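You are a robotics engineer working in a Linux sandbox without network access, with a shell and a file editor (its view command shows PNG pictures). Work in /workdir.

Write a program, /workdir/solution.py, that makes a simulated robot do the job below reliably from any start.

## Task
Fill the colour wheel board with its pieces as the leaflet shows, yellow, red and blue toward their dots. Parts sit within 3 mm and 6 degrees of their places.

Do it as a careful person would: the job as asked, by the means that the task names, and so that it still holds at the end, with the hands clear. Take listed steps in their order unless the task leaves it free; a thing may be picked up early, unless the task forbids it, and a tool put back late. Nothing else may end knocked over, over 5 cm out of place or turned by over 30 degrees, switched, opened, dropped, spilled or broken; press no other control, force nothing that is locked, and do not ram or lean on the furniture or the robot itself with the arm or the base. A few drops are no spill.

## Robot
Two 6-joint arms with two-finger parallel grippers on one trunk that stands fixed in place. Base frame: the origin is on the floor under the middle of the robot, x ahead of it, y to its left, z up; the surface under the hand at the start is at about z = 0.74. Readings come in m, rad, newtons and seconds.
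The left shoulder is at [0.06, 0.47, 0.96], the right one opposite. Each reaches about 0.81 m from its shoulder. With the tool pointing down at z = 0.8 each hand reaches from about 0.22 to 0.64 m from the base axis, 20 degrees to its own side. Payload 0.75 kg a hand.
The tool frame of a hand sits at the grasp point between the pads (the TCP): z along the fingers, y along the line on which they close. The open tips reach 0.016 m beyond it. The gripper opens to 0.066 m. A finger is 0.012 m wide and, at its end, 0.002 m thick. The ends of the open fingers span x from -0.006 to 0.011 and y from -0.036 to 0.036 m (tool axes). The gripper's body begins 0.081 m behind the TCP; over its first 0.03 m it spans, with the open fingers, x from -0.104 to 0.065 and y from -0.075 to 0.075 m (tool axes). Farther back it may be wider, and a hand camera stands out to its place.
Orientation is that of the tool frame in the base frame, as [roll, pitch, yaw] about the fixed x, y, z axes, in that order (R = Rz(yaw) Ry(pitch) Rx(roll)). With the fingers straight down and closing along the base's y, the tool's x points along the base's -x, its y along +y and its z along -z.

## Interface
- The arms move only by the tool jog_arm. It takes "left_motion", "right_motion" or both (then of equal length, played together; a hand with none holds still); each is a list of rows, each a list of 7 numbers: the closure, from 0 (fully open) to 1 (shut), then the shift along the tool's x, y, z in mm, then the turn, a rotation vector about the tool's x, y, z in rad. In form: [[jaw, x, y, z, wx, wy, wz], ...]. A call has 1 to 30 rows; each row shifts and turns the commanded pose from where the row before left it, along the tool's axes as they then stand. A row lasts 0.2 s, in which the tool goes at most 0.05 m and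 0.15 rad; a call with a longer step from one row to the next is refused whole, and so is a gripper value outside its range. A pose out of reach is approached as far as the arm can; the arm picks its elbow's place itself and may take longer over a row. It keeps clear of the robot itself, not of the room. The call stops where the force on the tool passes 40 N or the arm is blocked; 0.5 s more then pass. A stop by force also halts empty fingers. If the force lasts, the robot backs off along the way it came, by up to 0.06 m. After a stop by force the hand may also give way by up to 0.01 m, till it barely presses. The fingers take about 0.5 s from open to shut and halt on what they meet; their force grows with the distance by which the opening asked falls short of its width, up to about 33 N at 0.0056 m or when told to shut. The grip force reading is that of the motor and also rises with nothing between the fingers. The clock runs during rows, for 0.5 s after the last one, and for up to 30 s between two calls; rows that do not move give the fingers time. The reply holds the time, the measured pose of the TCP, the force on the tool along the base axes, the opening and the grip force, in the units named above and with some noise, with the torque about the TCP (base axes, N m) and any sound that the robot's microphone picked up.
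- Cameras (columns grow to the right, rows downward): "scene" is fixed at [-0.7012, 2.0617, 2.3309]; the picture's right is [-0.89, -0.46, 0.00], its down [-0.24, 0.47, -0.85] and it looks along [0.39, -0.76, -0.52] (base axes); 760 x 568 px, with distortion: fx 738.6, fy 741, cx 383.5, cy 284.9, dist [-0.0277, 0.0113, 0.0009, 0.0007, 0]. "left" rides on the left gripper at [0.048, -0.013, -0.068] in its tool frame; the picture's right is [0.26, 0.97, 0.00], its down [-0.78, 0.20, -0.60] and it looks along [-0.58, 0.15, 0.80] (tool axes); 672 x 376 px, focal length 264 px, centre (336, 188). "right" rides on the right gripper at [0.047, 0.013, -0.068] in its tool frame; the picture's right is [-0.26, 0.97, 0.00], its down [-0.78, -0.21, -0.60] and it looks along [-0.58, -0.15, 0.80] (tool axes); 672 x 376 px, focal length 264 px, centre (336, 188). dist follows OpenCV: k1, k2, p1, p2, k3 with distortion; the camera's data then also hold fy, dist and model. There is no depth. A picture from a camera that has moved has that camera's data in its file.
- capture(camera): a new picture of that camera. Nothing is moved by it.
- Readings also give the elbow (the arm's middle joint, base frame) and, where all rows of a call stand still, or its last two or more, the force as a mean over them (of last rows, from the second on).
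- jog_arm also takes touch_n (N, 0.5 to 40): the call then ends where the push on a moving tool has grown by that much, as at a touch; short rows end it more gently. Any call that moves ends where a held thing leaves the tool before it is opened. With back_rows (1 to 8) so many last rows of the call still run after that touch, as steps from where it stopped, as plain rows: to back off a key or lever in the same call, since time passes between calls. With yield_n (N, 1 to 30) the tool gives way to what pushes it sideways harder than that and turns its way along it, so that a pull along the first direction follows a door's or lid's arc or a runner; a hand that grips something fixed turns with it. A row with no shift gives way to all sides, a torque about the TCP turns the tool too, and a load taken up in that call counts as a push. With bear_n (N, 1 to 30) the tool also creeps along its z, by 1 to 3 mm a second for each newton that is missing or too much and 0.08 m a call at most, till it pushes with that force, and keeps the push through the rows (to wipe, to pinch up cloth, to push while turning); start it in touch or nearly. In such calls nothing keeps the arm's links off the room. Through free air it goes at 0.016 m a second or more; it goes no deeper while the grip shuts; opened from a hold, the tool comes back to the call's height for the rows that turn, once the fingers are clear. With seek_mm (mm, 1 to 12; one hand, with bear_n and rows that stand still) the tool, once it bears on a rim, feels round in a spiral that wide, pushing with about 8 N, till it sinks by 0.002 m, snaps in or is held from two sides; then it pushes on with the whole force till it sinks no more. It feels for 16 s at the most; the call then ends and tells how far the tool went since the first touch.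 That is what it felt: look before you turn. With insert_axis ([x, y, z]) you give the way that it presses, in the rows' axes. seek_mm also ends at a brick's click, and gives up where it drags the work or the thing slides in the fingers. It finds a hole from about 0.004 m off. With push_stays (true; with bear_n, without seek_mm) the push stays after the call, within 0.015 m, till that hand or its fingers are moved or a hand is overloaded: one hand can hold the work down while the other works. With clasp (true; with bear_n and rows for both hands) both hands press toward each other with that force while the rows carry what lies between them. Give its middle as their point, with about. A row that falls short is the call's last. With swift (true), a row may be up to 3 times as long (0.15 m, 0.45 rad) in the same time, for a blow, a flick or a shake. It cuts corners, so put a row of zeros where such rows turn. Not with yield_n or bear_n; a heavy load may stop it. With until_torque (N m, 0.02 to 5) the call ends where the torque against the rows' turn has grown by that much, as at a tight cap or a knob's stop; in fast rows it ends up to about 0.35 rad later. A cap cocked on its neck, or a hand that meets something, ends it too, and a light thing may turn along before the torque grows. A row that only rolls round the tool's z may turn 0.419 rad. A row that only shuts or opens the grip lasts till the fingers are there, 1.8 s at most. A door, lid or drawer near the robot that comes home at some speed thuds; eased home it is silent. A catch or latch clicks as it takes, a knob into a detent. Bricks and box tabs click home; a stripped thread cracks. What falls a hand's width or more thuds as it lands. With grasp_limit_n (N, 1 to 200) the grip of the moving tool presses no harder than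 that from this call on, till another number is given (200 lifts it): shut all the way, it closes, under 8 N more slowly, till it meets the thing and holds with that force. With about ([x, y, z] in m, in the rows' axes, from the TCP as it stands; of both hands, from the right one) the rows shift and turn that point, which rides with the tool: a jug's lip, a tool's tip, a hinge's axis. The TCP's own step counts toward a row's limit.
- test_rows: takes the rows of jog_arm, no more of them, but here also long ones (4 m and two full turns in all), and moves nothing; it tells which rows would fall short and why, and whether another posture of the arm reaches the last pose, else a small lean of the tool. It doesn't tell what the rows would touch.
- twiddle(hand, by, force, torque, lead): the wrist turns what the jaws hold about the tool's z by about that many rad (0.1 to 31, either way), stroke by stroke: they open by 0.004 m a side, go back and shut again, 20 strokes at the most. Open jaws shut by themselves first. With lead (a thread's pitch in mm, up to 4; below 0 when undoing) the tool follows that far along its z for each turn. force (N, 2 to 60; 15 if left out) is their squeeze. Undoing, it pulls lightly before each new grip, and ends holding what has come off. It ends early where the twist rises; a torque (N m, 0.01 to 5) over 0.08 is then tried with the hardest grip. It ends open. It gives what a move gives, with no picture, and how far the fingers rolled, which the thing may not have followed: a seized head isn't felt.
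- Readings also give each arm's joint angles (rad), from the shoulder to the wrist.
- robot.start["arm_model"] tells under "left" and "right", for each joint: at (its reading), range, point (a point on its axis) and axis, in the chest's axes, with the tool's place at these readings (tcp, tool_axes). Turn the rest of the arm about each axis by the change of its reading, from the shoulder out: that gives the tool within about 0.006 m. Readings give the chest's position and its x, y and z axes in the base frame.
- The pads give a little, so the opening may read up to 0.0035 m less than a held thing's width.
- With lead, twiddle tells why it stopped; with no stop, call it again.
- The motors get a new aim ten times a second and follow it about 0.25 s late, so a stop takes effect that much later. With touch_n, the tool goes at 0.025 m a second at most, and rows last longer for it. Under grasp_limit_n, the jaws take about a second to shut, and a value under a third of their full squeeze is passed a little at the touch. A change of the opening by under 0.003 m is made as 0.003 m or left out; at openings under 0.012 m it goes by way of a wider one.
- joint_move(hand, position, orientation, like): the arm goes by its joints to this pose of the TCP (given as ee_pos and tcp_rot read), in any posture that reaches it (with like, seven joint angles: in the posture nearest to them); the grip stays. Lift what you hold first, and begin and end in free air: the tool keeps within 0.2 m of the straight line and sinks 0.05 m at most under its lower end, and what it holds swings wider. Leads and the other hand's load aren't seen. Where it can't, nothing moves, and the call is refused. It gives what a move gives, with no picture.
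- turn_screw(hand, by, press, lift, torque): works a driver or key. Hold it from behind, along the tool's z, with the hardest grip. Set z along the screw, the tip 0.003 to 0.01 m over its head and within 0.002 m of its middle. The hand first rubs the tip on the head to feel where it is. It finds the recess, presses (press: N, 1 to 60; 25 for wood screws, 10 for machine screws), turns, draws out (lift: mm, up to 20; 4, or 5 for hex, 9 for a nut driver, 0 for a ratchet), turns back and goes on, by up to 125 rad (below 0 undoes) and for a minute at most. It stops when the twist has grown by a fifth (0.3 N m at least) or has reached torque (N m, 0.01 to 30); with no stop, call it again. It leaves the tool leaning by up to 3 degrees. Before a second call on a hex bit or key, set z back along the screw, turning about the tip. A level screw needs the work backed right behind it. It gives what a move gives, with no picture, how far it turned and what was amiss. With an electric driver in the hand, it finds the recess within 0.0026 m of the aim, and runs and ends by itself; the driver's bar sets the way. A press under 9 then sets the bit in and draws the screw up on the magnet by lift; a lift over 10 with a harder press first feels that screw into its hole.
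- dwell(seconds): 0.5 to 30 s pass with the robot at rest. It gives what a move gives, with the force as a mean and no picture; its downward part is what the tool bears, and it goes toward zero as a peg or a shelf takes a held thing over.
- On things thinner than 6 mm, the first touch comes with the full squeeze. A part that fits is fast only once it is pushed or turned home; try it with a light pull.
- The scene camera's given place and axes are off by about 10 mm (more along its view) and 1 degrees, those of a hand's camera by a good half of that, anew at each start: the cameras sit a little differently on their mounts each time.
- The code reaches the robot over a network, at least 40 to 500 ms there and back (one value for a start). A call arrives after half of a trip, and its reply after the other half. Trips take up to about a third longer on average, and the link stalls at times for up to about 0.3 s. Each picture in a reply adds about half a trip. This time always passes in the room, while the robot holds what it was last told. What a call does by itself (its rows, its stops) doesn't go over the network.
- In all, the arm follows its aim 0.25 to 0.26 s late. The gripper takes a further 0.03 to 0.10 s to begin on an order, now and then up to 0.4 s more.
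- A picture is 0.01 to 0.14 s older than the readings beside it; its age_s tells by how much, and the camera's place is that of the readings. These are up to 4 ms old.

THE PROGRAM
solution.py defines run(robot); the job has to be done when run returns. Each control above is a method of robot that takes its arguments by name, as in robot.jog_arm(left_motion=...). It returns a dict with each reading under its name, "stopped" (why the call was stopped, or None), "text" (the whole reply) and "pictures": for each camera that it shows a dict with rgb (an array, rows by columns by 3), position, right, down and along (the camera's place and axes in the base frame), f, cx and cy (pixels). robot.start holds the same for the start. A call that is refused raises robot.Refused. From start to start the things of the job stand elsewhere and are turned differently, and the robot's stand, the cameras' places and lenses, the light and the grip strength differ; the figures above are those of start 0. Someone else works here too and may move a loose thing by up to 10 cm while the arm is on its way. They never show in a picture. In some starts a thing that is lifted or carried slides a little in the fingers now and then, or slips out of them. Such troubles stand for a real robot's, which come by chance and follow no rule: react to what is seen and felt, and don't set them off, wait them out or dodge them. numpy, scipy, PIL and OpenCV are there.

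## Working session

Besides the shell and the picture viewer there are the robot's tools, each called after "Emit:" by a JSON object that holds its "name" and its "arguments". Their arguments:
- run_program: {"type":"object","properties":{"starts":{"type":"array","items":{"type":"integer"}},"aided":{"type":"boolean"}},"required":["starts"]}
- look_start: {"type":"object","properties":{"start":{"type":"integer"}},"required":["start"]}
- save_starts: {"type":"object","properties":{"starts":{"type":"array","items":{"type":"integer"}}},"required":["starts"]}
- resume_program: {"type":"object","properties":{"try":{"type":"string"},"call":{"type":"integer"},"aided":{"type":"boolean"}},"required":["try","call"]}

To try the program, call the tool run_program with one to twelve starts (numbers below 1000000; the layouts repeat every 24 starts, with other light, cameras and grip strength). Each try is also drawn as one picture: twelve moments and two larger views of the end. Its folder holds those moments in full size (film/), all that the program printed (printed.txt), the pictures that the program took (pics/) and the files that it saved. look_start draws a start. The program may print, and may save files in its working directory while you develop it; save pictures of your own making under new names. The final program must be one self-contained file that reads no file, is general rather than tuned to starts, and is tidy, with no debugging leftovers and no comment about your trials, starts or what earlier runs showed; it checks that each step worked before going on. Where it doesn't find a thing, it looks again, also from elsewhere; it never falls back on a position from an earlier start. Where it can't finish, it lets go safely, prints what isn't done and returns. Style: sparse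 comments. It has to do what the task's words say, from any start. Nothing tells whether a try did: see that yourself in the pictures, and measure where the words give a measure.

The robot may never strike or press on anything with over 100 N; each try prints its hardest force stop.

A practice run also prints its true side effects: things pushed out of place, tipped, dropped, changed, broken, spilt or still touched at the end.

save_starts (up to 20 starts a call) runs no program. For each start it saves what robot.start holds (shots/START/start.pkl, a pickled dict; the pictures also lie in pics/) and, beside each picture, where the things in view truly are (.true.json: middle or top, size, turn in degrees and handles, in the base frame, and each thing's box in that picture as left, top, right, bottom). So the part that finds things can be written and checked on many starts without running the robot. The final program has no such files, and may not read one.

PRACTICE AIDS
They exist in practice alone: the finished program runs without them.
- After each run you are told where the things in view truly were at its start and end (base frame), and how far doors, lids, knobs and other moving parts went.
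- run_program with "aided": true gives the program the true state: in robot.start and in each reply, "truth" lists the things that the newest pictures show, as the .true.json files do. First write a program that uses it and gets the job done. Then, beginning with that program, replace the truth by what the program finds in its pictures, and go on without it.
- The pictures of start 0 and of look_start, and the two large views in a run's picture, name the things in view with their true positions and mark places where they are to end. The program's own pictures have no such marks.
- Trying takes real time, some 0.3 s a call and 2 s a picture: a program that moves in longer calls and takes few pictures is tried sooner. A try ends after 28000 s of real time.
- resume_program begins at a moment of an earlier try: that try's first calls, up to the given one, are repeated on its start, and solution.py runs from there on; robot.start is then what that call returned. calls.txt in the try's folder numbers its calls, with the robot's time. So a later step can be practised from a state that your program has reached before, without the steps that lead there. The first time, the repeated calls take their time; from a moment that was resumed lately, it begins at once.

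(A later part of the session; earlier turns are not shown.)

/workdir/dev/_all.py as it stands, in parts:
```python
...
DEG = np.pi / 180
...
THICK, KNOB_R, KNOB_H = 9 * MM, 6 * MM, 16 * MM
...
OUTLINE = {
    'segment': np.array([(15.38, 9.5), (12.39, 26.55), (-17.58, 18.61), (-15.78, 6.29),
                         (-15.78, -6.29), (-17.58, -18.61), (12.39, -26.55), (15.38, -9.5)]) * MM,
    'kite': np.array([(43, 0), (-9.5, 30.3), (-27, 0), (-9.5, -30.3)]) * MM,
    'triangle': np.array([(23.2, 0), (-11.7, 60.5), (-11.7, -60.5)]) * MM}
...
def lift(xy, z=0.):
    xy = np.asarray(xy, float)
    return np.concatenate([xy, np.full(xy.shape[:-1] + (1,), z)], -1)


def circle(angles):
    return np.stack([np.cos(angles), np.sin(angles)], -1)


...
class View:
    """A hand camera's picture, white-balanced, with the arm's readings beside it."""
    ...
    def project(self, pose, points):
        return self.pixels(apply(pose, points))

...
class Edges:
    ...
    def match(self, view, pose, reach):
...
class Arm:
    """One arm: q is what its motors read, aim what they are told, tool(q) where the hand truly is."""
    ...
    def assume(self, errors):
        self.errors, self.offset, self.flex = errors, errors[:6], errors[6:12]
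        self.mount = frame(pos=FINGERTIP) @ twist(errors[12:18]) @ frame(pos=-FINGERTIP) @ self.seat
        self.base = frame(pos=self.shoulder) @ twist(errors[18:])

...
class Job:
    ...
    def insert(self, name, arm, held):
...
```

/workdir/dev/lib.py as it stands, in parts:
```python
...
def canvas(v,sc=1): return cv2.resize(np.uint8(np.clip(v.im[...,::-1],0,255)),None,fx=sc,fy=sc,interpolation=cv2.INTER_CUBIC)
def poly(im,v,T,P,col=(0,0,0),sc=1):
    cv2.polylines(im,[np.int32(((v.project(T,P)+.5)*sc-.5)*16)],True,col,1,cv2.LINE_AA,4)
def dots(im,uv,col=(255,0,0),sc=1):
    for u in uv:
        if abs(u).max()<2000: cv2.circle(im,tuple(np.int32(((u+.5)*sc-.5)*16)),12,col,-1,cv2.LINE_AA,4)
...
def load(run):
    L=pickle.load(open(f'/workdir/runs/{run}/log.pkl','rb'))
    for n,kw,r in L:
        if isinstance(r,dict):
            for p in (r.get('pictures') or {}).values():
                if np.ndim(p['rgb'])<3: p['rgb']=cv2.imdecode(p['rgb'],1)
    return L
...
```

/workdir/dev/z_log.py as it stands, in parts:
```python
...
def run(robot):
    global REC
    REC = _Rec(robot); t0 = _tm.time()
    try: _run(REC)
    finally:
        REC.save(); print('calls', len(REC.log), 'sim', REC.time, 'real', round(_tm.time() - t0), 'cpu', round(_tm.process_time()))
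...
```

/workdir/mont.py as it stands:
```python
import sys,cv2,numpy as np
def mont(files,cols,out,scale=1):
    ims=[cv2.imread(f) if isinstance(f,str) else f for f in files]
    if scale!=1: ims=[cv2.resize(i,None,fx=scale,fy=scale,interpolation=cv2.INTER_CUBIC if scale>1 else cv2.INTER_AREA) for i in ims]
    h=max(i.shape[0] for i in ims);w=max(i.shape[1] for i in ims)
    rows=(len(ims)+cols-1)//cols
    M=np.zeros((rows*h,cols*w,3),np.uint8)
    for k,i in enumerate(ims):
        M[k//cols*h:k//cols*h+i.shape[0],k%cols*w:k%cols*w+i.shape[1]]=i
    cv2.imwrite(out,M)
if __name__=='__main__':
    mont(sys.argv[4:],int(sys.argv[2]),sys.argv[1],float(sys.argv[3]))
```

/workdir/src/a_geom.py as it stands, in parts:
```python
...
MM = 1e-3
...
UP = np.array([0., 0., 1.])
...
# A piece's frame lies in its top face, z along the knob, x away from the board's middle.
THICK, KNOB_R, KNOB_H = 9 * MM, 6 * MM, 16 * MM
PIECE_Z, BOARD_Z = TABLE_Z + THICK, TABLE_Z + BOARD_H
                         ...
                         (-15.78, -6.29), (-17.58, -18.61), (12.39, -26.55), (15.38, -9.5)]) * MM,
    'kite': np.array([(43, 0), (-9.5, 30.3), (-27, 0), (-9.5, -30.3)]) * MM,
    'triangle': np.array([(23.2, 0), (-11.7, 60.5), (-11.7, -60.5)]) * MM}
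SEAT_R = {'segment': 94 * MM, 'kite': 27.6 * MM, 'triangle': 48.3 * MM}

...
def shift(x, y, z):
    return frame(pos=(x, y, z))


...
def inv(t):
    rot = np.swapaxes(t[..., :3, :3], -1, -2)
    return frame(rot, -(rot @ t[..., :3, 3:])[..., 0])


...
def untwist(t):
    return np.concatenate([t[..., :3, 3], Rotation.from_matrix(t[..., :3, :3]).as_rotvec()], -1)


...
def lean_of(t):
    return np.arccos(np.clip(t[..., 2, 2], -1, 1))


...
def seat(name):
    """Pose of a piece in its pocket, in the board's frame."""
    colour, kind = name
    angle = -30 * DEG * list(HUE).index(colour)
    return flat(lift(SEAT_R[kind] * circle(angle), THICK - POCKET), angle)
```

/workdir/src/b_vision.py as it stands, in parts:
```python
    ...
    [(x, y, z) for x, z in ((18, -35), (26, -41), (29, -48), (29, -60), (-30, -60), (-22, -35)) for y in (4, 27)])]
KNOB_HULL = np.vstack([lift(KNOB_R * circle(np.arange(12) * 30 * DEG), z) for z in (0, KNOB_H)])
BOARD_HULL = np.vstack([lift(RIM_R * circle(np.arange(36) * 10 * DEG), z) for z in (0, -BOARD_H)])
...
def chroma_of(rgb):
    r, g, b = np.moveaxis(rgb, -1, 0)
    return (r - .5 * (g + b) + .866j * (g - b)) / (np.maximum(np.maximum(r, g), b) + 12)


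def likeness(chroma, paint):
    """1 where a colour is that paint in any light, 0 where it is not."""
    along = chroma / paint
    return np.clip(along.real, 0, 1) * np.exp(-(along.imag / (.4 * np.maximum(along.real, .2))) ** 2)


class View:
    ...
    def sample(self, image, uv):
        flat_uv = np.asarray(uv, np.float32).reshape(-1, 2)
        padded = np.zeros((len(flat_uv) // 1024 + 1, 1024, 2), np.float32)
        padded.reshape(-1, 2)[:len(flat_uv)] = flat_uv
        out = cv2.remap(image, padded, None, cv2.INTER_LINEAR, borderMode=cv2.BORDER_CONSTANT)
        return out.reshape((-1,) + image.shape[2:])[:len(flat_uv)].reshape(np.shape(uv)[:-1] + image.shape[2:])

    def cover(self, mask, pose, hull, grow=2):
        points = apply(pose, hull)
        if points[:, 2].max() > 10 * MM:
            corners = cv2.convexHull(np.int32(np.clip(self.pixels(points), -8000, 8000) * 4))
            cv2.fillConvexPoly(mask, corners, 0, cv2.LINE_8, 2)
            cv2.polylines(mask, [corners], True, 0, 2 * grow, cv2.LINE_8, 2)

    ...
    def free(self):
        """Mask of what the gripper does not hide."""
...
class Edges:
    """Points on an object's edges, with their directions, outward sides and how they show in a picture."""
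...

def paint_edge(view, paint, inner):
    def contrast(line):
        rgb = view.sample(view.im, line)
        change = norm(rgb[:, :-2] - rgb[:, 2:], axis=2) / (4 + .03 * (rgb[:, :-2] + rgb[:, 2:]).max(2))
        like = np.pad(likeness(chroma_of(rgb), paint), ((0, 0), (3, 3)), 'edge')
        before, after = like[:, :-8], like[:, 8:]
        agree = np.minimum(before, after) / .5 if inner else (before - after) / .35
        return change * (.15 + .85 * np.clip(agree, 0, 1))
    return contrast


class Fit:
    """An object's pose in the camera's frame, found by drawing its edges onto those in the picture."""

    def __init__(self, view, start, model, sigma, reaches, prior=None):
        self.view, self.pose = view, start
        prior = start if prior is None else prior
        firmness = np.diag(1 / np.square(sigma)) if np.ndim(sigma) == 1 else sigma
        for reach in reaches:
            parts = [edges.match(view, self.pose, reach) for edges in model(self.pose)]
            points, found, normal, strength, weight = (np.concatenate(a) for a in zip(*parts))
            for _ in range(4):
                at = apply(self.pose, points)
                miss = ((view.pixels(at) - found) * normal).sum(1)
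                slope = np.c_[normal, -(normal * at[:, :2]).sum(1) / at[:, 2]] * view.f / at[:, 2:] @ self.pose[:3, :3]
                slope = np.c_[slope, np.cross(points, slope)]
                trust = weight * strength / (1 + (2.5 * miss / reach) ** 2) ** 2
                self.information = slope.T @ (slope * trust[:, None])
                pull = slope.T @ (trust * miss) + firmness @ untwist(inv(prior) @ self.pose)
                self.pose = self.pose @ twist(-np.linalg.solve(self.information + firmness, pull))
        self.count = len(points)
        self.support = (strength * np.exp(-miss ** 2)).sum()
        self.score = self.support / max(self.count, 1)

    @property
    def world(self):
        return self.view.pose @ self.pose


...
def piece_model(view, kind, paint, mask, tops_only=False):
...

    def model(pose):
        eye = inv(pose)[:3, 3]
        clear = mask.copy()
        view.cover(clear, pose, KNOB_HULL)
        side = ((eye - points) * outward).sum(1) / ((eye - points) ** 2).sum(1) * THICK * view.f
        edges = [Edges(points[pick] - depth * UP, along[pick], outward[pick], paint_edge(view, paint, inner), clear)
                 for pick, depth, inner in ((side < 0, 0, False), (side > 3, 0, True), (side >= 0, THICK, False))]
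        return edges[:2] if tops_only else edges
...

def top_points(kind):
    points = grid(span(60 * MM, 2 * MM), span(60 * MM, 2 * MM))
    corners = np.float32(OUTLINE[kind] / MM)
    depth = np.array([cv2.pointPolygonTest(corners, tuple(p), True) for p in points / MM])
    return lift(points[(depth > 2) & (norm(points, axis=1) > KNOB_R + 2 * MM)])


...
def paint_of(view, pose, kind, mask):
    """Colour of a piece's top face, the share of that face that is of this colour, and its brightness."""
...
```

```bash
cd /workdir && cat > dev/r2.py <<'EOF'
import sys; sys.path.insert(0,'dev')
import lib; from lib import *
class A: pass
def views(run):
    L=load(run); F=pickle.load(open(f'dev/fits_{run}.pkl','rb'))
    arms={h:Arm(type('R',(),dict(start=L[0][2])),h) for h in('left','right')}
    import copy
    for f in F:
        a=copy.copy(arms[f['hand']]); a.seat=f['seat']; a.assume(f['errors']); a.q=f['q']; a.width=f['width']; a.white=f['white']
        f['view']=lambda a=a,f=f: View(L[f['k']][2]['pictures'][f['hand']],a)
    return F
if __name__=='__main__':
  for kind in sys.argv[1:]:
    ims=[]
    for run in('012_start0','012_start22'):
        F=views(run)
        for f in F:
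            if f['tag']=='pick' and f['name'][1]==kind:
                v=f['view'](); sc=3; im=canvas(v,sc); T=f['pose']
                poly(im,v,T,lift(OUTLINE[kind]),(255,255,255),sc); poly(im,v,T,lift(KNOB_R*circle(np.arange(24)*15*DEG),KNOB_H),(255,0,0),sc)
                c=np.int32(v.project(T,np.zeros((1,3)))[0]*sc); h=(225 if kind!='triangle' else 330)
                im=cv2.copyMakeBorder(im,h,h,h,h,0); ims.append(im[c[1]:c[1]+2*h,c[0]:c[0]+2*h])
    n=3 if kind!='triangle' else 2
    ims=ims[:n*2]
    cv2.imwrite(f'v/s.png',np.vstack([np.hstack(ims[i:i+n]) for i in range(0,len(ims),n)]))
EOF
OMP_NUM_THREADS=1 python dev/r2.py kite
```

```text
(no output)
```

View /workdir/v/s.png

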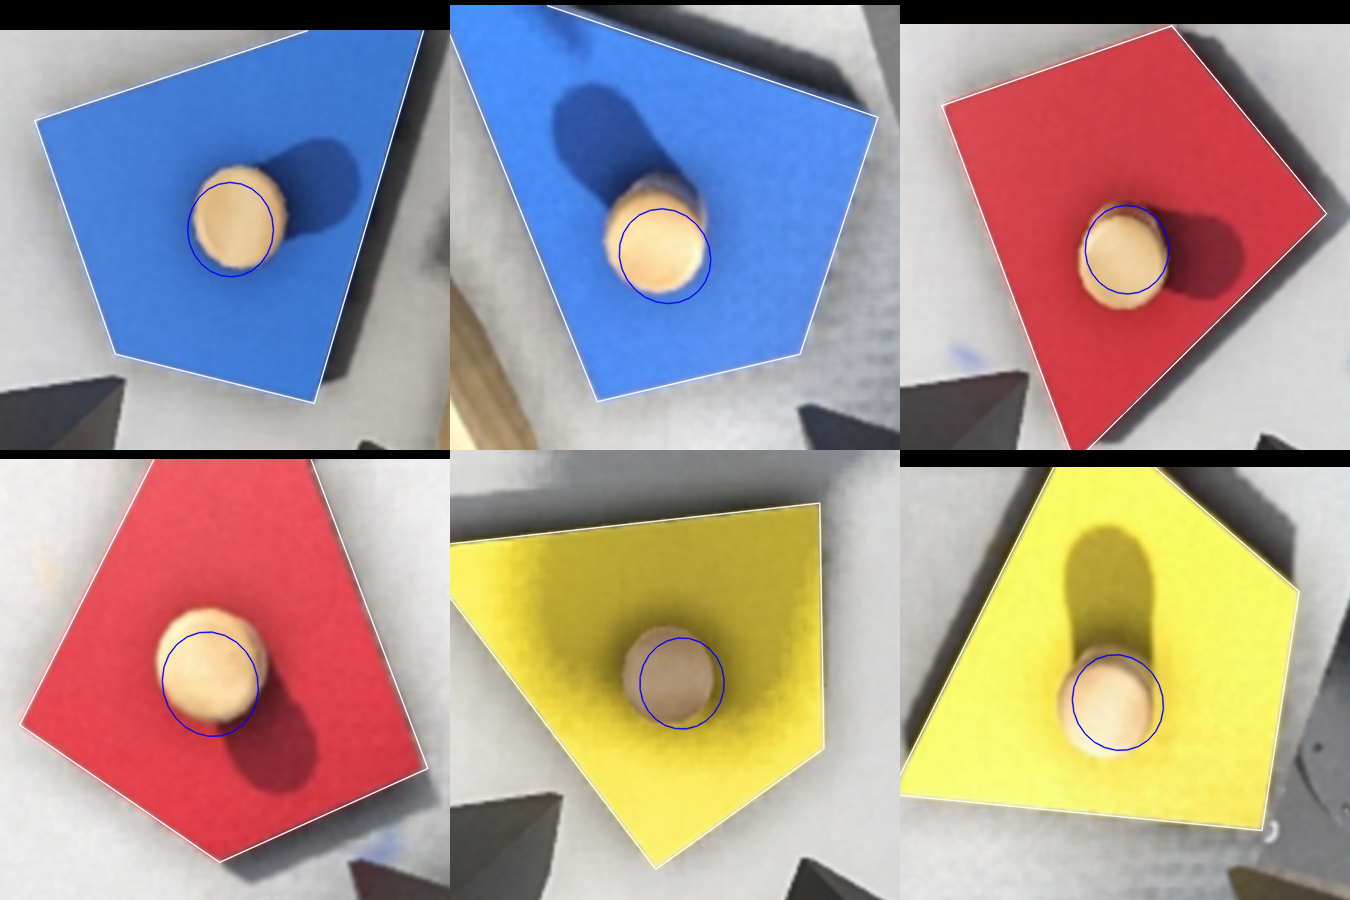

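```bash
cd /workdir && OMP_NUM_THREADS=1 python dev/r2.py triangle && cp v/s.png v/s_tri.png && OMP_NUM_THREADS=1 python dev/r2.py segment && python -c "
import cv2,numpy as np
a=cv2.imread('v/s_tri.png');b=cv2.imread('v/s.png')
cv2.imwrite('v/s.png',np.vstack([cv2.copyMakeBorder(a[:660],0,0,0,30,0),b[:900][60:840]]))"
```

```text
(no output)
```

View /workdir/v/s.png

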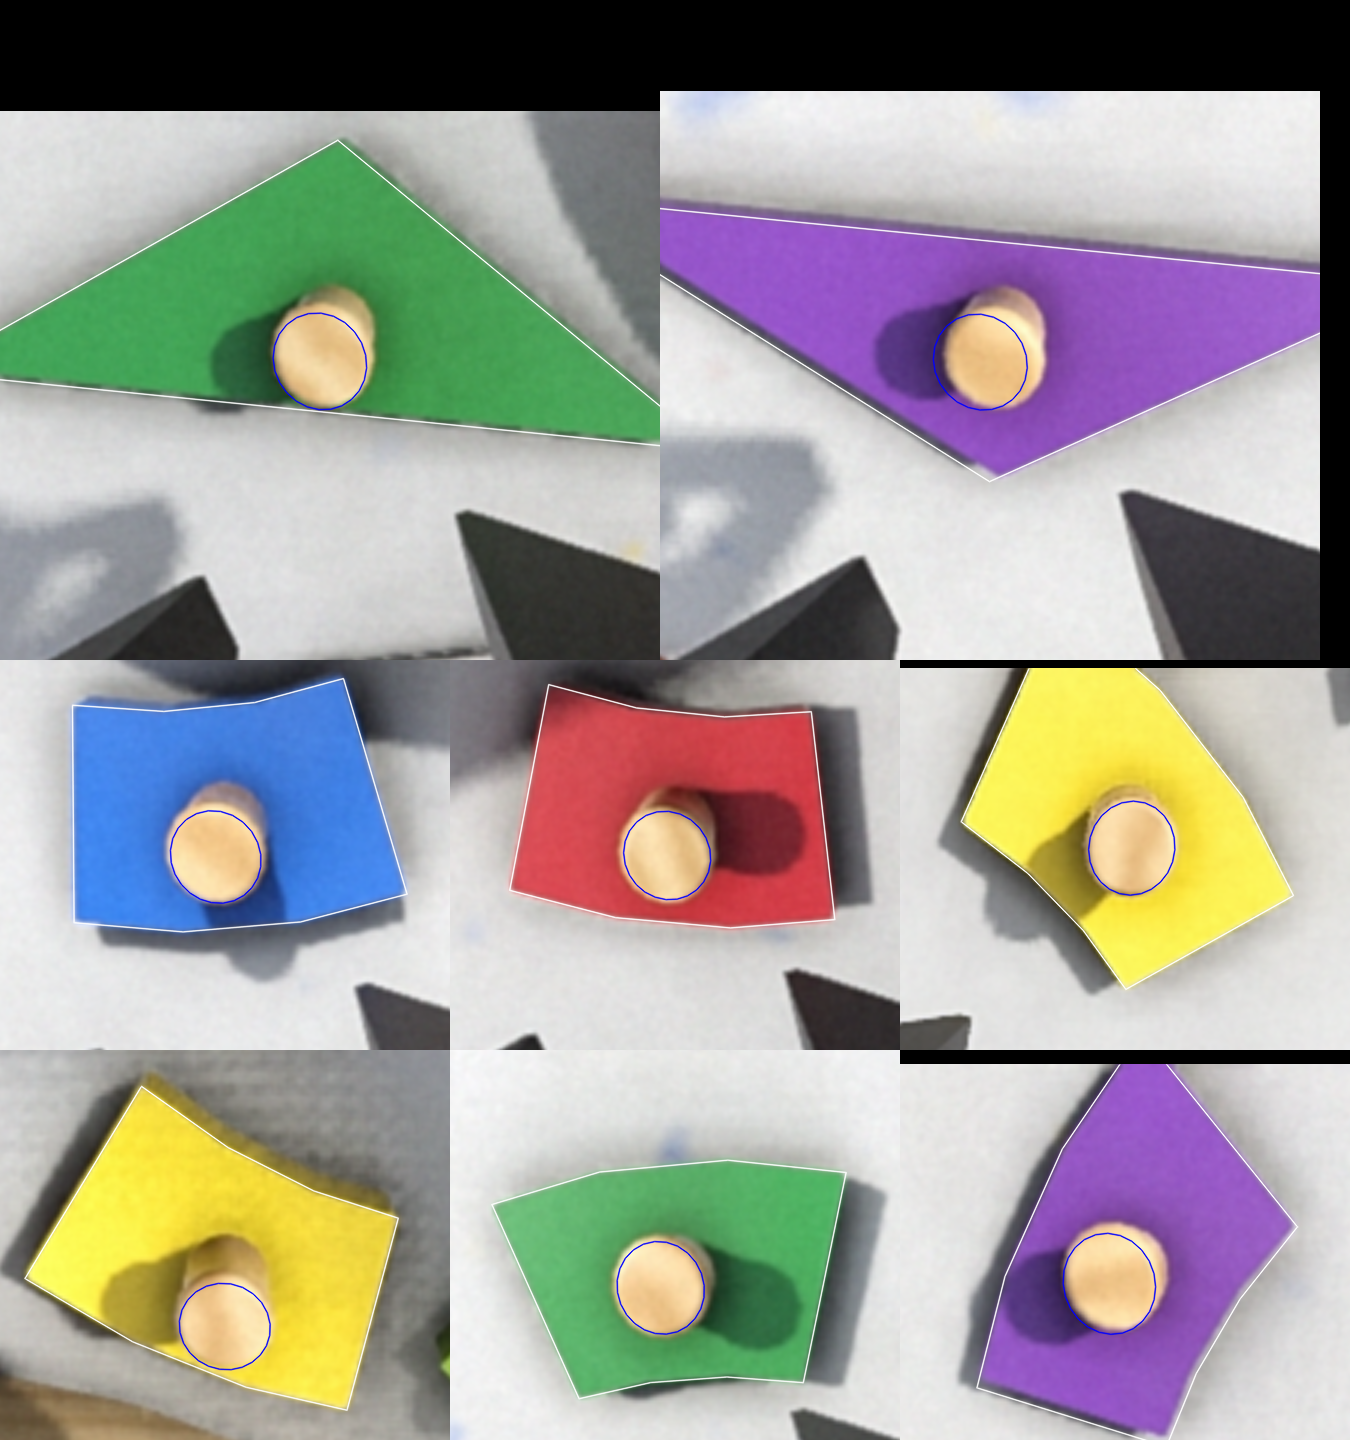

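View /workdir/runs/012_start22/film.png

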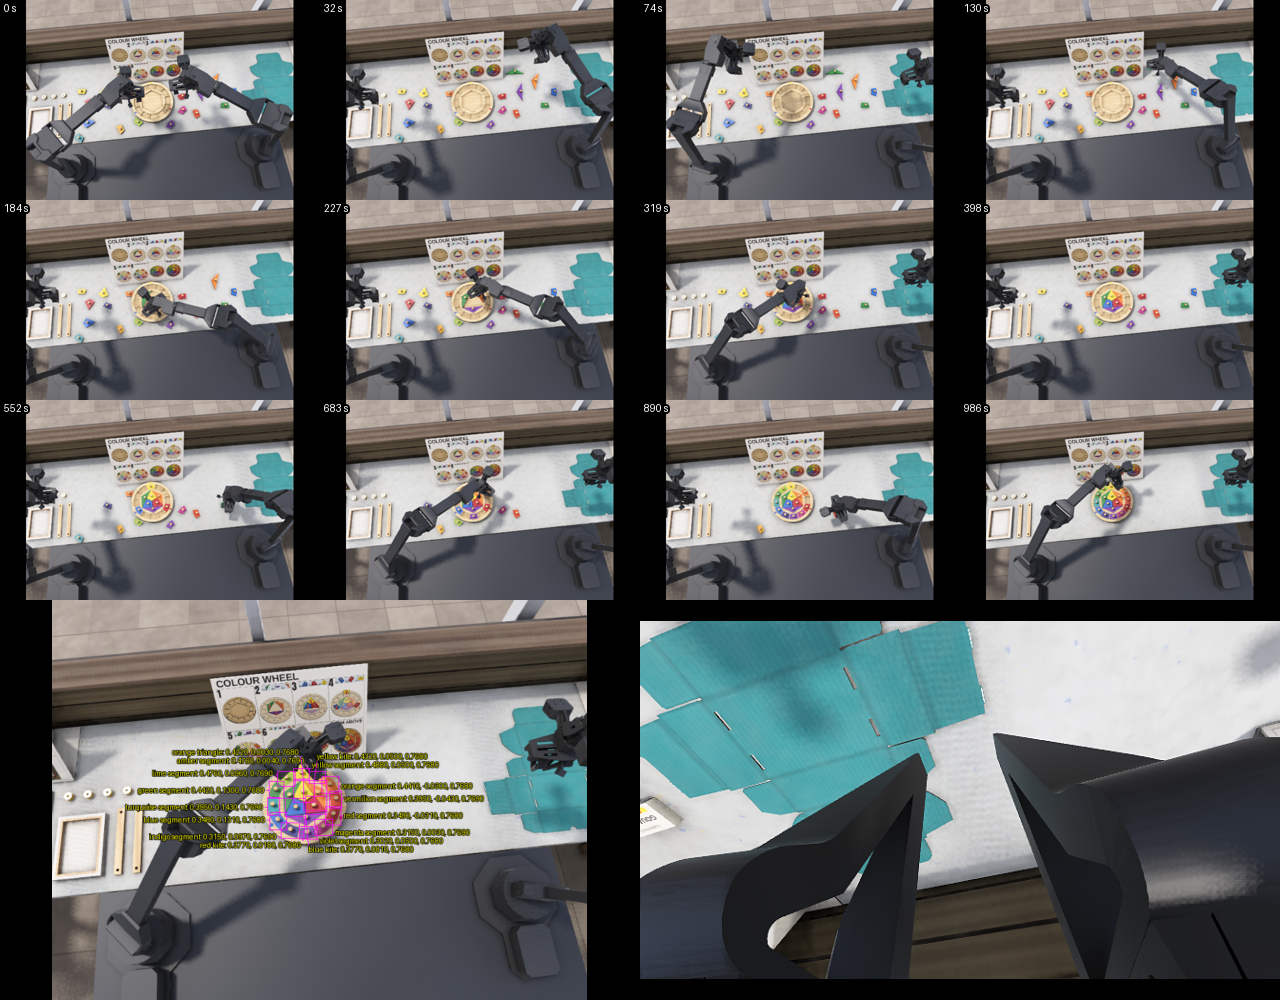

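```bash
cd /workdir && cp -r src src_v1 && python - <<'EOF'
import re
p='src/a_geom.py'; s=open(p).read()
s=s.replace("np.array([(43, 0), (-9.5, 30.3), (-27, 0), (-9.5, -30.3)])","np.array([(40.83, 0), (-11.67, 30.3), (-29.17, 0), (-11.67, -30.3)])")
s=s.replace("np.array([(23.2, 0), (-11.7, 60.5), (-11.7, -60.5)])","np.array([(23.2, 0), (-11.6, 60), (-11.6, -60)])")
s=s.replace("'kite': 27.6 * MM, 'triangle': 48.3 * MM","'kite': 30.2 * MM, 'triangle': 47.7 * MM")
s=s.replace("9 * MM, 6 * MM, 16 * MM","9 * MM, 6.4 * MM, 16 * MM")
open(p,'w').write(s)
p='src/b_vision.py'; s=open(p).read()
a=s.index("def paint_edge"); b=s.index("class Fit:")
s=s[:a]+'''def paint_edge(view, paint, inner=False):
    """Where the paint ends, whatever shadow lies beyond; or, if inner, where it only changes its shade."""
    colour = 2 / 3 * (paint * np.exp(-2j * np.pi / 3 * np.arange(3))).real
    colour = np.float32(colour + 1 - colour.max())

    def contrast(line):
        rgb = view.sample(view.im, line)
        change = (rgb[:, :-2] - rgb[:, 2:]) / (3 + .012 * (rgb[:, :-2] + rgb[:, 2:]).max(2))[..., None]
        rgb = np.pad(rgb, ((0, 0), (5, 5), (0, 0)), 'edge')
        like = likeness(chroma_of(rgb), paint)
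        if inner:
            return .5 * norm(change, axis=2) * np.clip(2 * np.minimum(like[:, 2:-10], like[:, 10:-2]), 0, 1)
        beyond = (rgb[:, 12:] + 5) / norm(rgb[:, 12:] + 5, axis=2)[..., None]
        own = colour - (beyond @ colour)[..., None] * beyond
        return (change * own).sum(2) / np.maximum(norm(own, axis=2), .2) * np.clip(3 * like[:, 2:-10], .15, 1)
    return contrast


'''+s[b:]
a=s.index("    def model(pose):\n        eye"); b=s.index("def top_points")
s=s[:a]+'''    ring = lift(circle(np.arange(24) * 15 * DEG))

    def model(pose):
        eye = inv(pose)[:3, 3]
        clear = mask.copy()
        view.cover(clear, pose, KNOB_HULL)
        side = ((eye - points) * outward).sum(1) / ((eye - points) ** 2).sum(1) * THICK * view.f
        edges = [Edges(points[pick] - depth * UP, along[pick], outward[pick], paint_edge(view, paint, inner), clear)
                 for pick, depth, inner in ((side < 0, 0, False), (side > 3, 0, True), (side >= 0, THICK, False))]
        if tops_only:
            return edges[:2]
        knob = KNOB_R * ring + np.where(ring @ eye < KNOB_R, KNOB_H - KNOB_BEVEL, 0)[:, None] * UP
        behind = (eye + (knob - eye) * (eye[2] / (eye[2] - knob[:, 2:])))[:, :2] + 2 * MM * ring[:, :2]
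        pick = depth_in(kind, behind) > 0
        return edges + [Edges(knob[pick], np.cross(UP, ring[pick]), -ring[pick], paint_edge(view, paint), mask)]
    return model


def depth_in(kind, points):
    """How far inside a piece's outline these points lie."""
    corners = np.float32(OUTLINE[kind] / MM)
    return np.array([cv2.pointPolygonTest(corners, tuple(p), True) for p in points / MM]) * MM


'''+s[b:]
s=s.replace('''    corners = np.float32(OUTLINE[kind] / MM)
    depth = np.array([cv2.pointPolygonTest(corners, tuple(p), True) for p in points / MM])
    return lift(points[(depth > 2) & (norm''','''    return lift(points[(depth_in(kind, points) > 2 * MM) & (norm''')
s=s.replace("KNOB_HULL = ","KNOB_BEVEL = 1.5 * MM\nKNOB_HULL = ")
open(p,'w').write(s)
EOF
cat > dev/r3.py <<'EOF'
import sys; sys.path.insert(0,'dev')
from r2 import *
S=(1e3,1e3,1e3,57.3,57.3,57.3)
res={}
for run in('012_start0','012_start22'):
    F=views(run); last=None
    for i,f in enumerate(F):
        kind=f['name'][1]; fix=shift(2.17*MM*(kind=='kite'),0,0)
        if f['tag']=='after':
            v=f['view'](); mask=v.free(); start=F[i-1]['pose']@seat(f['name'])
            fit=Fit(v,start,piece_model(v,kind,paint_of(v,start,kind,mask)[0],mask),[3*MM]*3+[8*DEG]*3,(10,8,6,4,3,2,2))
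            print(run[4:],f['k'],f['name'][0][:5],kind[:3],f'{f["score"]:.2f} {fit.score:.2f}',np.round(untwist(inv(start)@fit.pose)*S,1))
        if f['tag']=='pick':
            v=f['view'](); mask=v.free(); start=f['pose']@fix
            fit=Fit(v,start,piece_model(v,kind,paint_of(v,start,kind,mask)[0],mask),[3*MM]*3+[8*DEG]*3,(6,4,3,2,2))
            w=f['cam']@fit.pose
            res.setdefault(kind,[]).append([fit.score,(w[2,3]-PIECE_Z)*1e3,lean_of(w)/DEG])
for k,r in res.items(): print(k,np.mean(r,0),np.std(r,0),np.min(r,0),np.max(r,0))
EOF
OMP_NUM_THREADS=1 python dev/r3.py
```

```text
start0 64 green tri 0.95 0.92 [ 0.5  0.9 -2.2  0.4 -0.1 -0.1]
start0 86 viole tri 0.82 0.90 [ 2.  -0.9 -4.1  0.6  1.4  0.1]
start0 112 orang tri 0.83 0.92 [ 0.5 -0.2 -0.3  0.8  1.   0.1]
start0 159 blue kit 0.80 0.86 [ 1.3  0.3  2.6 -1.7 -5.9 -0.3]
start0 200 red kit 0.87 0.83 [ 0.3  0.5  2.5 -1.9 -0.3  0.2]
start0 242 yello kit 0.34 0.45 [ -3.1   3.2   1.1  -5.5 -13.    0. ]
start0 267 blue seg 0.75 0.78 [ 0.3 -0.  -0.9  0.4  1.7  0.2]
start0 296 red seg 0.73 0.70 [ 0.3 -0.2 -0.8  0.4  1.8  0.2]
start0 336 yello seg 0.52 0.75 [-4.8  6.1  6.8 -0.9 -0.4  0.2]
start0 362 green seg 0.96 0.88 [ 0.3  0.2 -1.4 -2.3 -1.6  0.1]
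start0 388 viole seg 0.95 0.85 [ 0.3  0.3 -1.4 -1.3  1.6  0. ]
start0 412 orang seg 0.36 0.33 [ 0.5  1.9  4.6 -4.5 12.3  2.9]
start0 439 lime seg 0.71 0.69 [ 0.5 -0.5 -1.6  0.4  0.1 -0.4]
start0 466 turqu seg 0.71 0.57 [-1.1 -1.1 -2.   1.8  1.9 -2.5]
start0 491 indig seg 0.71 0.68 [ 0.  -0.3 -0.4  2.  -2.8 -1.2]
start0 517 magen seg 0.93 0.90 [ 0.2 -1.  -1.2  1.8  1.1  0.3]
start0 538 vermi seg 0.94 0.88 [-0.   0.4 -0.1 -2.   1.5 -0.3]
start0 578 amber seg 0.41 0.38 [ 0.3 -2.1  0.2 10.3  8.3 -0. ]
start22 66 green tri 0.85 0.66 [-1.6  0.2 -0.2  1.5  0.9  1.9]
start22 91 viole tri 0.73 0.69 [-1.7 -2.2 -6.2  0.1 -2.4  0.1]
start22 113 orang tri 0.92 0.86 [ 0.6 -0.9  1.4 -0.2  0.6 -0.1]
start22 143 blue kit 0.95 0.90 [ 0.3 -0.3  2.6 -0.9 -1.2  0.1]
start22 170 red kit 0.87 0.89 [ 0.6  0.1  0.7 -2.  -0.6  0.4]
start22 196 yello kit 0.82 0.78 [ 0.6  1.6  3.2  0.1  0.5 -0.6]
start22 222 blue seg 0.86 0.75 [ 0.9  0.1 -0.8  0.3  0.9  0.2]
start22 249 red seg 0.74 0.73 [ 0.   0.1 -0.3 -0.7  2.  -0.1]
start22 276 yello seg 0.66 0.64 [ 1.  -1.  -2.7  0.5 -0.6  0.1]
start22 312 green seg 0.62 0.56 [ 0.9  0.2 -2.5  0.2  4.1  0.1]
start22 339 viole seg 0.70 0.63 [ 0.8  0.5 -2.6 -0.3  3.5  0.2]
start22 364 orang seg 0.64 0.57 [-0.1  0.1 -0.4 -0.4  0.8  0. ]
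start22 384 lime seg 0.73 0.69 [ 0.2  0.1 -1.1 -0.1  2.2  0.2]
start22 409 turqu seg 0.96 0.86 [-0.2 -0.8 -0.5  2.6 -1.9 -0.5]
start22 435 indig seg 0.70 0.65 [-1.8 -0.2 -2.6 -1.1  0.7  0.6]
start22 462 magen seg 0.91 0.83 [ 0.3  0.3 -1.3 -3.   0.2 -0.8]
start22 489 vermi seg 0.87 0.78 [ 1.1 -0.8 -2.2 -0.3  2.3 -0.6]
start22 519 amber seg 0.53 0.58 [ 1.8 -1.9 -4.6  1.1 -1.9  0.5]
triangle [ 0.87 -1.01  1.29] [0.05 1.67 0.81] [ 0.78 -4.06  0.42] [0.93 1.46 2.89]
kite [ 0.89 -0.12  0.82] [0.04 0.92 0.47] [ 0.81 -2.02  0.18] [0.95 1.13 1.43]
segment [ 0.8  -0.91  1.41] [0.08 0.74 0.68] [ 0.58 -2.54  0.48] [0.92 0.69 3.1 ]
```

```bash
cd /workdir && cat > dev/r4.py <<'EOF'
import sys; sys.path.insert(0,'dev')
from r2 import *
S=(1e3,1e3,1e3,57.3,57.3,57.3)
ims=[]; FF={}
for arg in sys.argv[1:]:
    run,k=arg.split(':'); run='012_start'+run
    F=FF[run]=FF.get(run) or views(run)
    for i,f in enumerate(F):
        kind=f['name'][1]
        if f['tag']=='after' and f['k']==int(k):
            v=f['view'](); mask=v.free(); start=F[i-1]['pose']@seat(f['name'])
            model=piece_model(v,kind,paint_of(v,start,kind,mask)[0],mask)
            fit=Fit(v,start,model,[3*MM]*3+[8*DEG]*3,(10,8,6,4,3,2,2))
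            sc=3; im=canvas(v,sc)
            poly(im,v,start,lift(OUTLINE[kind]),(255,255,255),sc)
            for e,col in zip(model(fit.pose),((0,0,0),(0,255,0),(255,0,0),(0,0,255))):
                p,uv,n,st,w=e.match(v,fit.pose,2); dots(im,uv[st>.3],col,sc)
            c=np.int32(v.project(start,np.zeros((1,3)))[0]*sc); h=225
            im=cv2.copyMakeBorder(im,h,h,h,h,0); ims.append(im[c[1]:c[1]+2*h,c[0]:c[0]+2*h])
cv2.imwrite(f'v/s.png',np.vstack([np.hstack(ims[i:i+3]) for i in range(0,len(ims),3)]))
EOF
OMP_NUM_THREADS=1 python dev/r4.py 22:91 22:519 22:143 22:276 0:466 22:339
```

```text
(no output)
```

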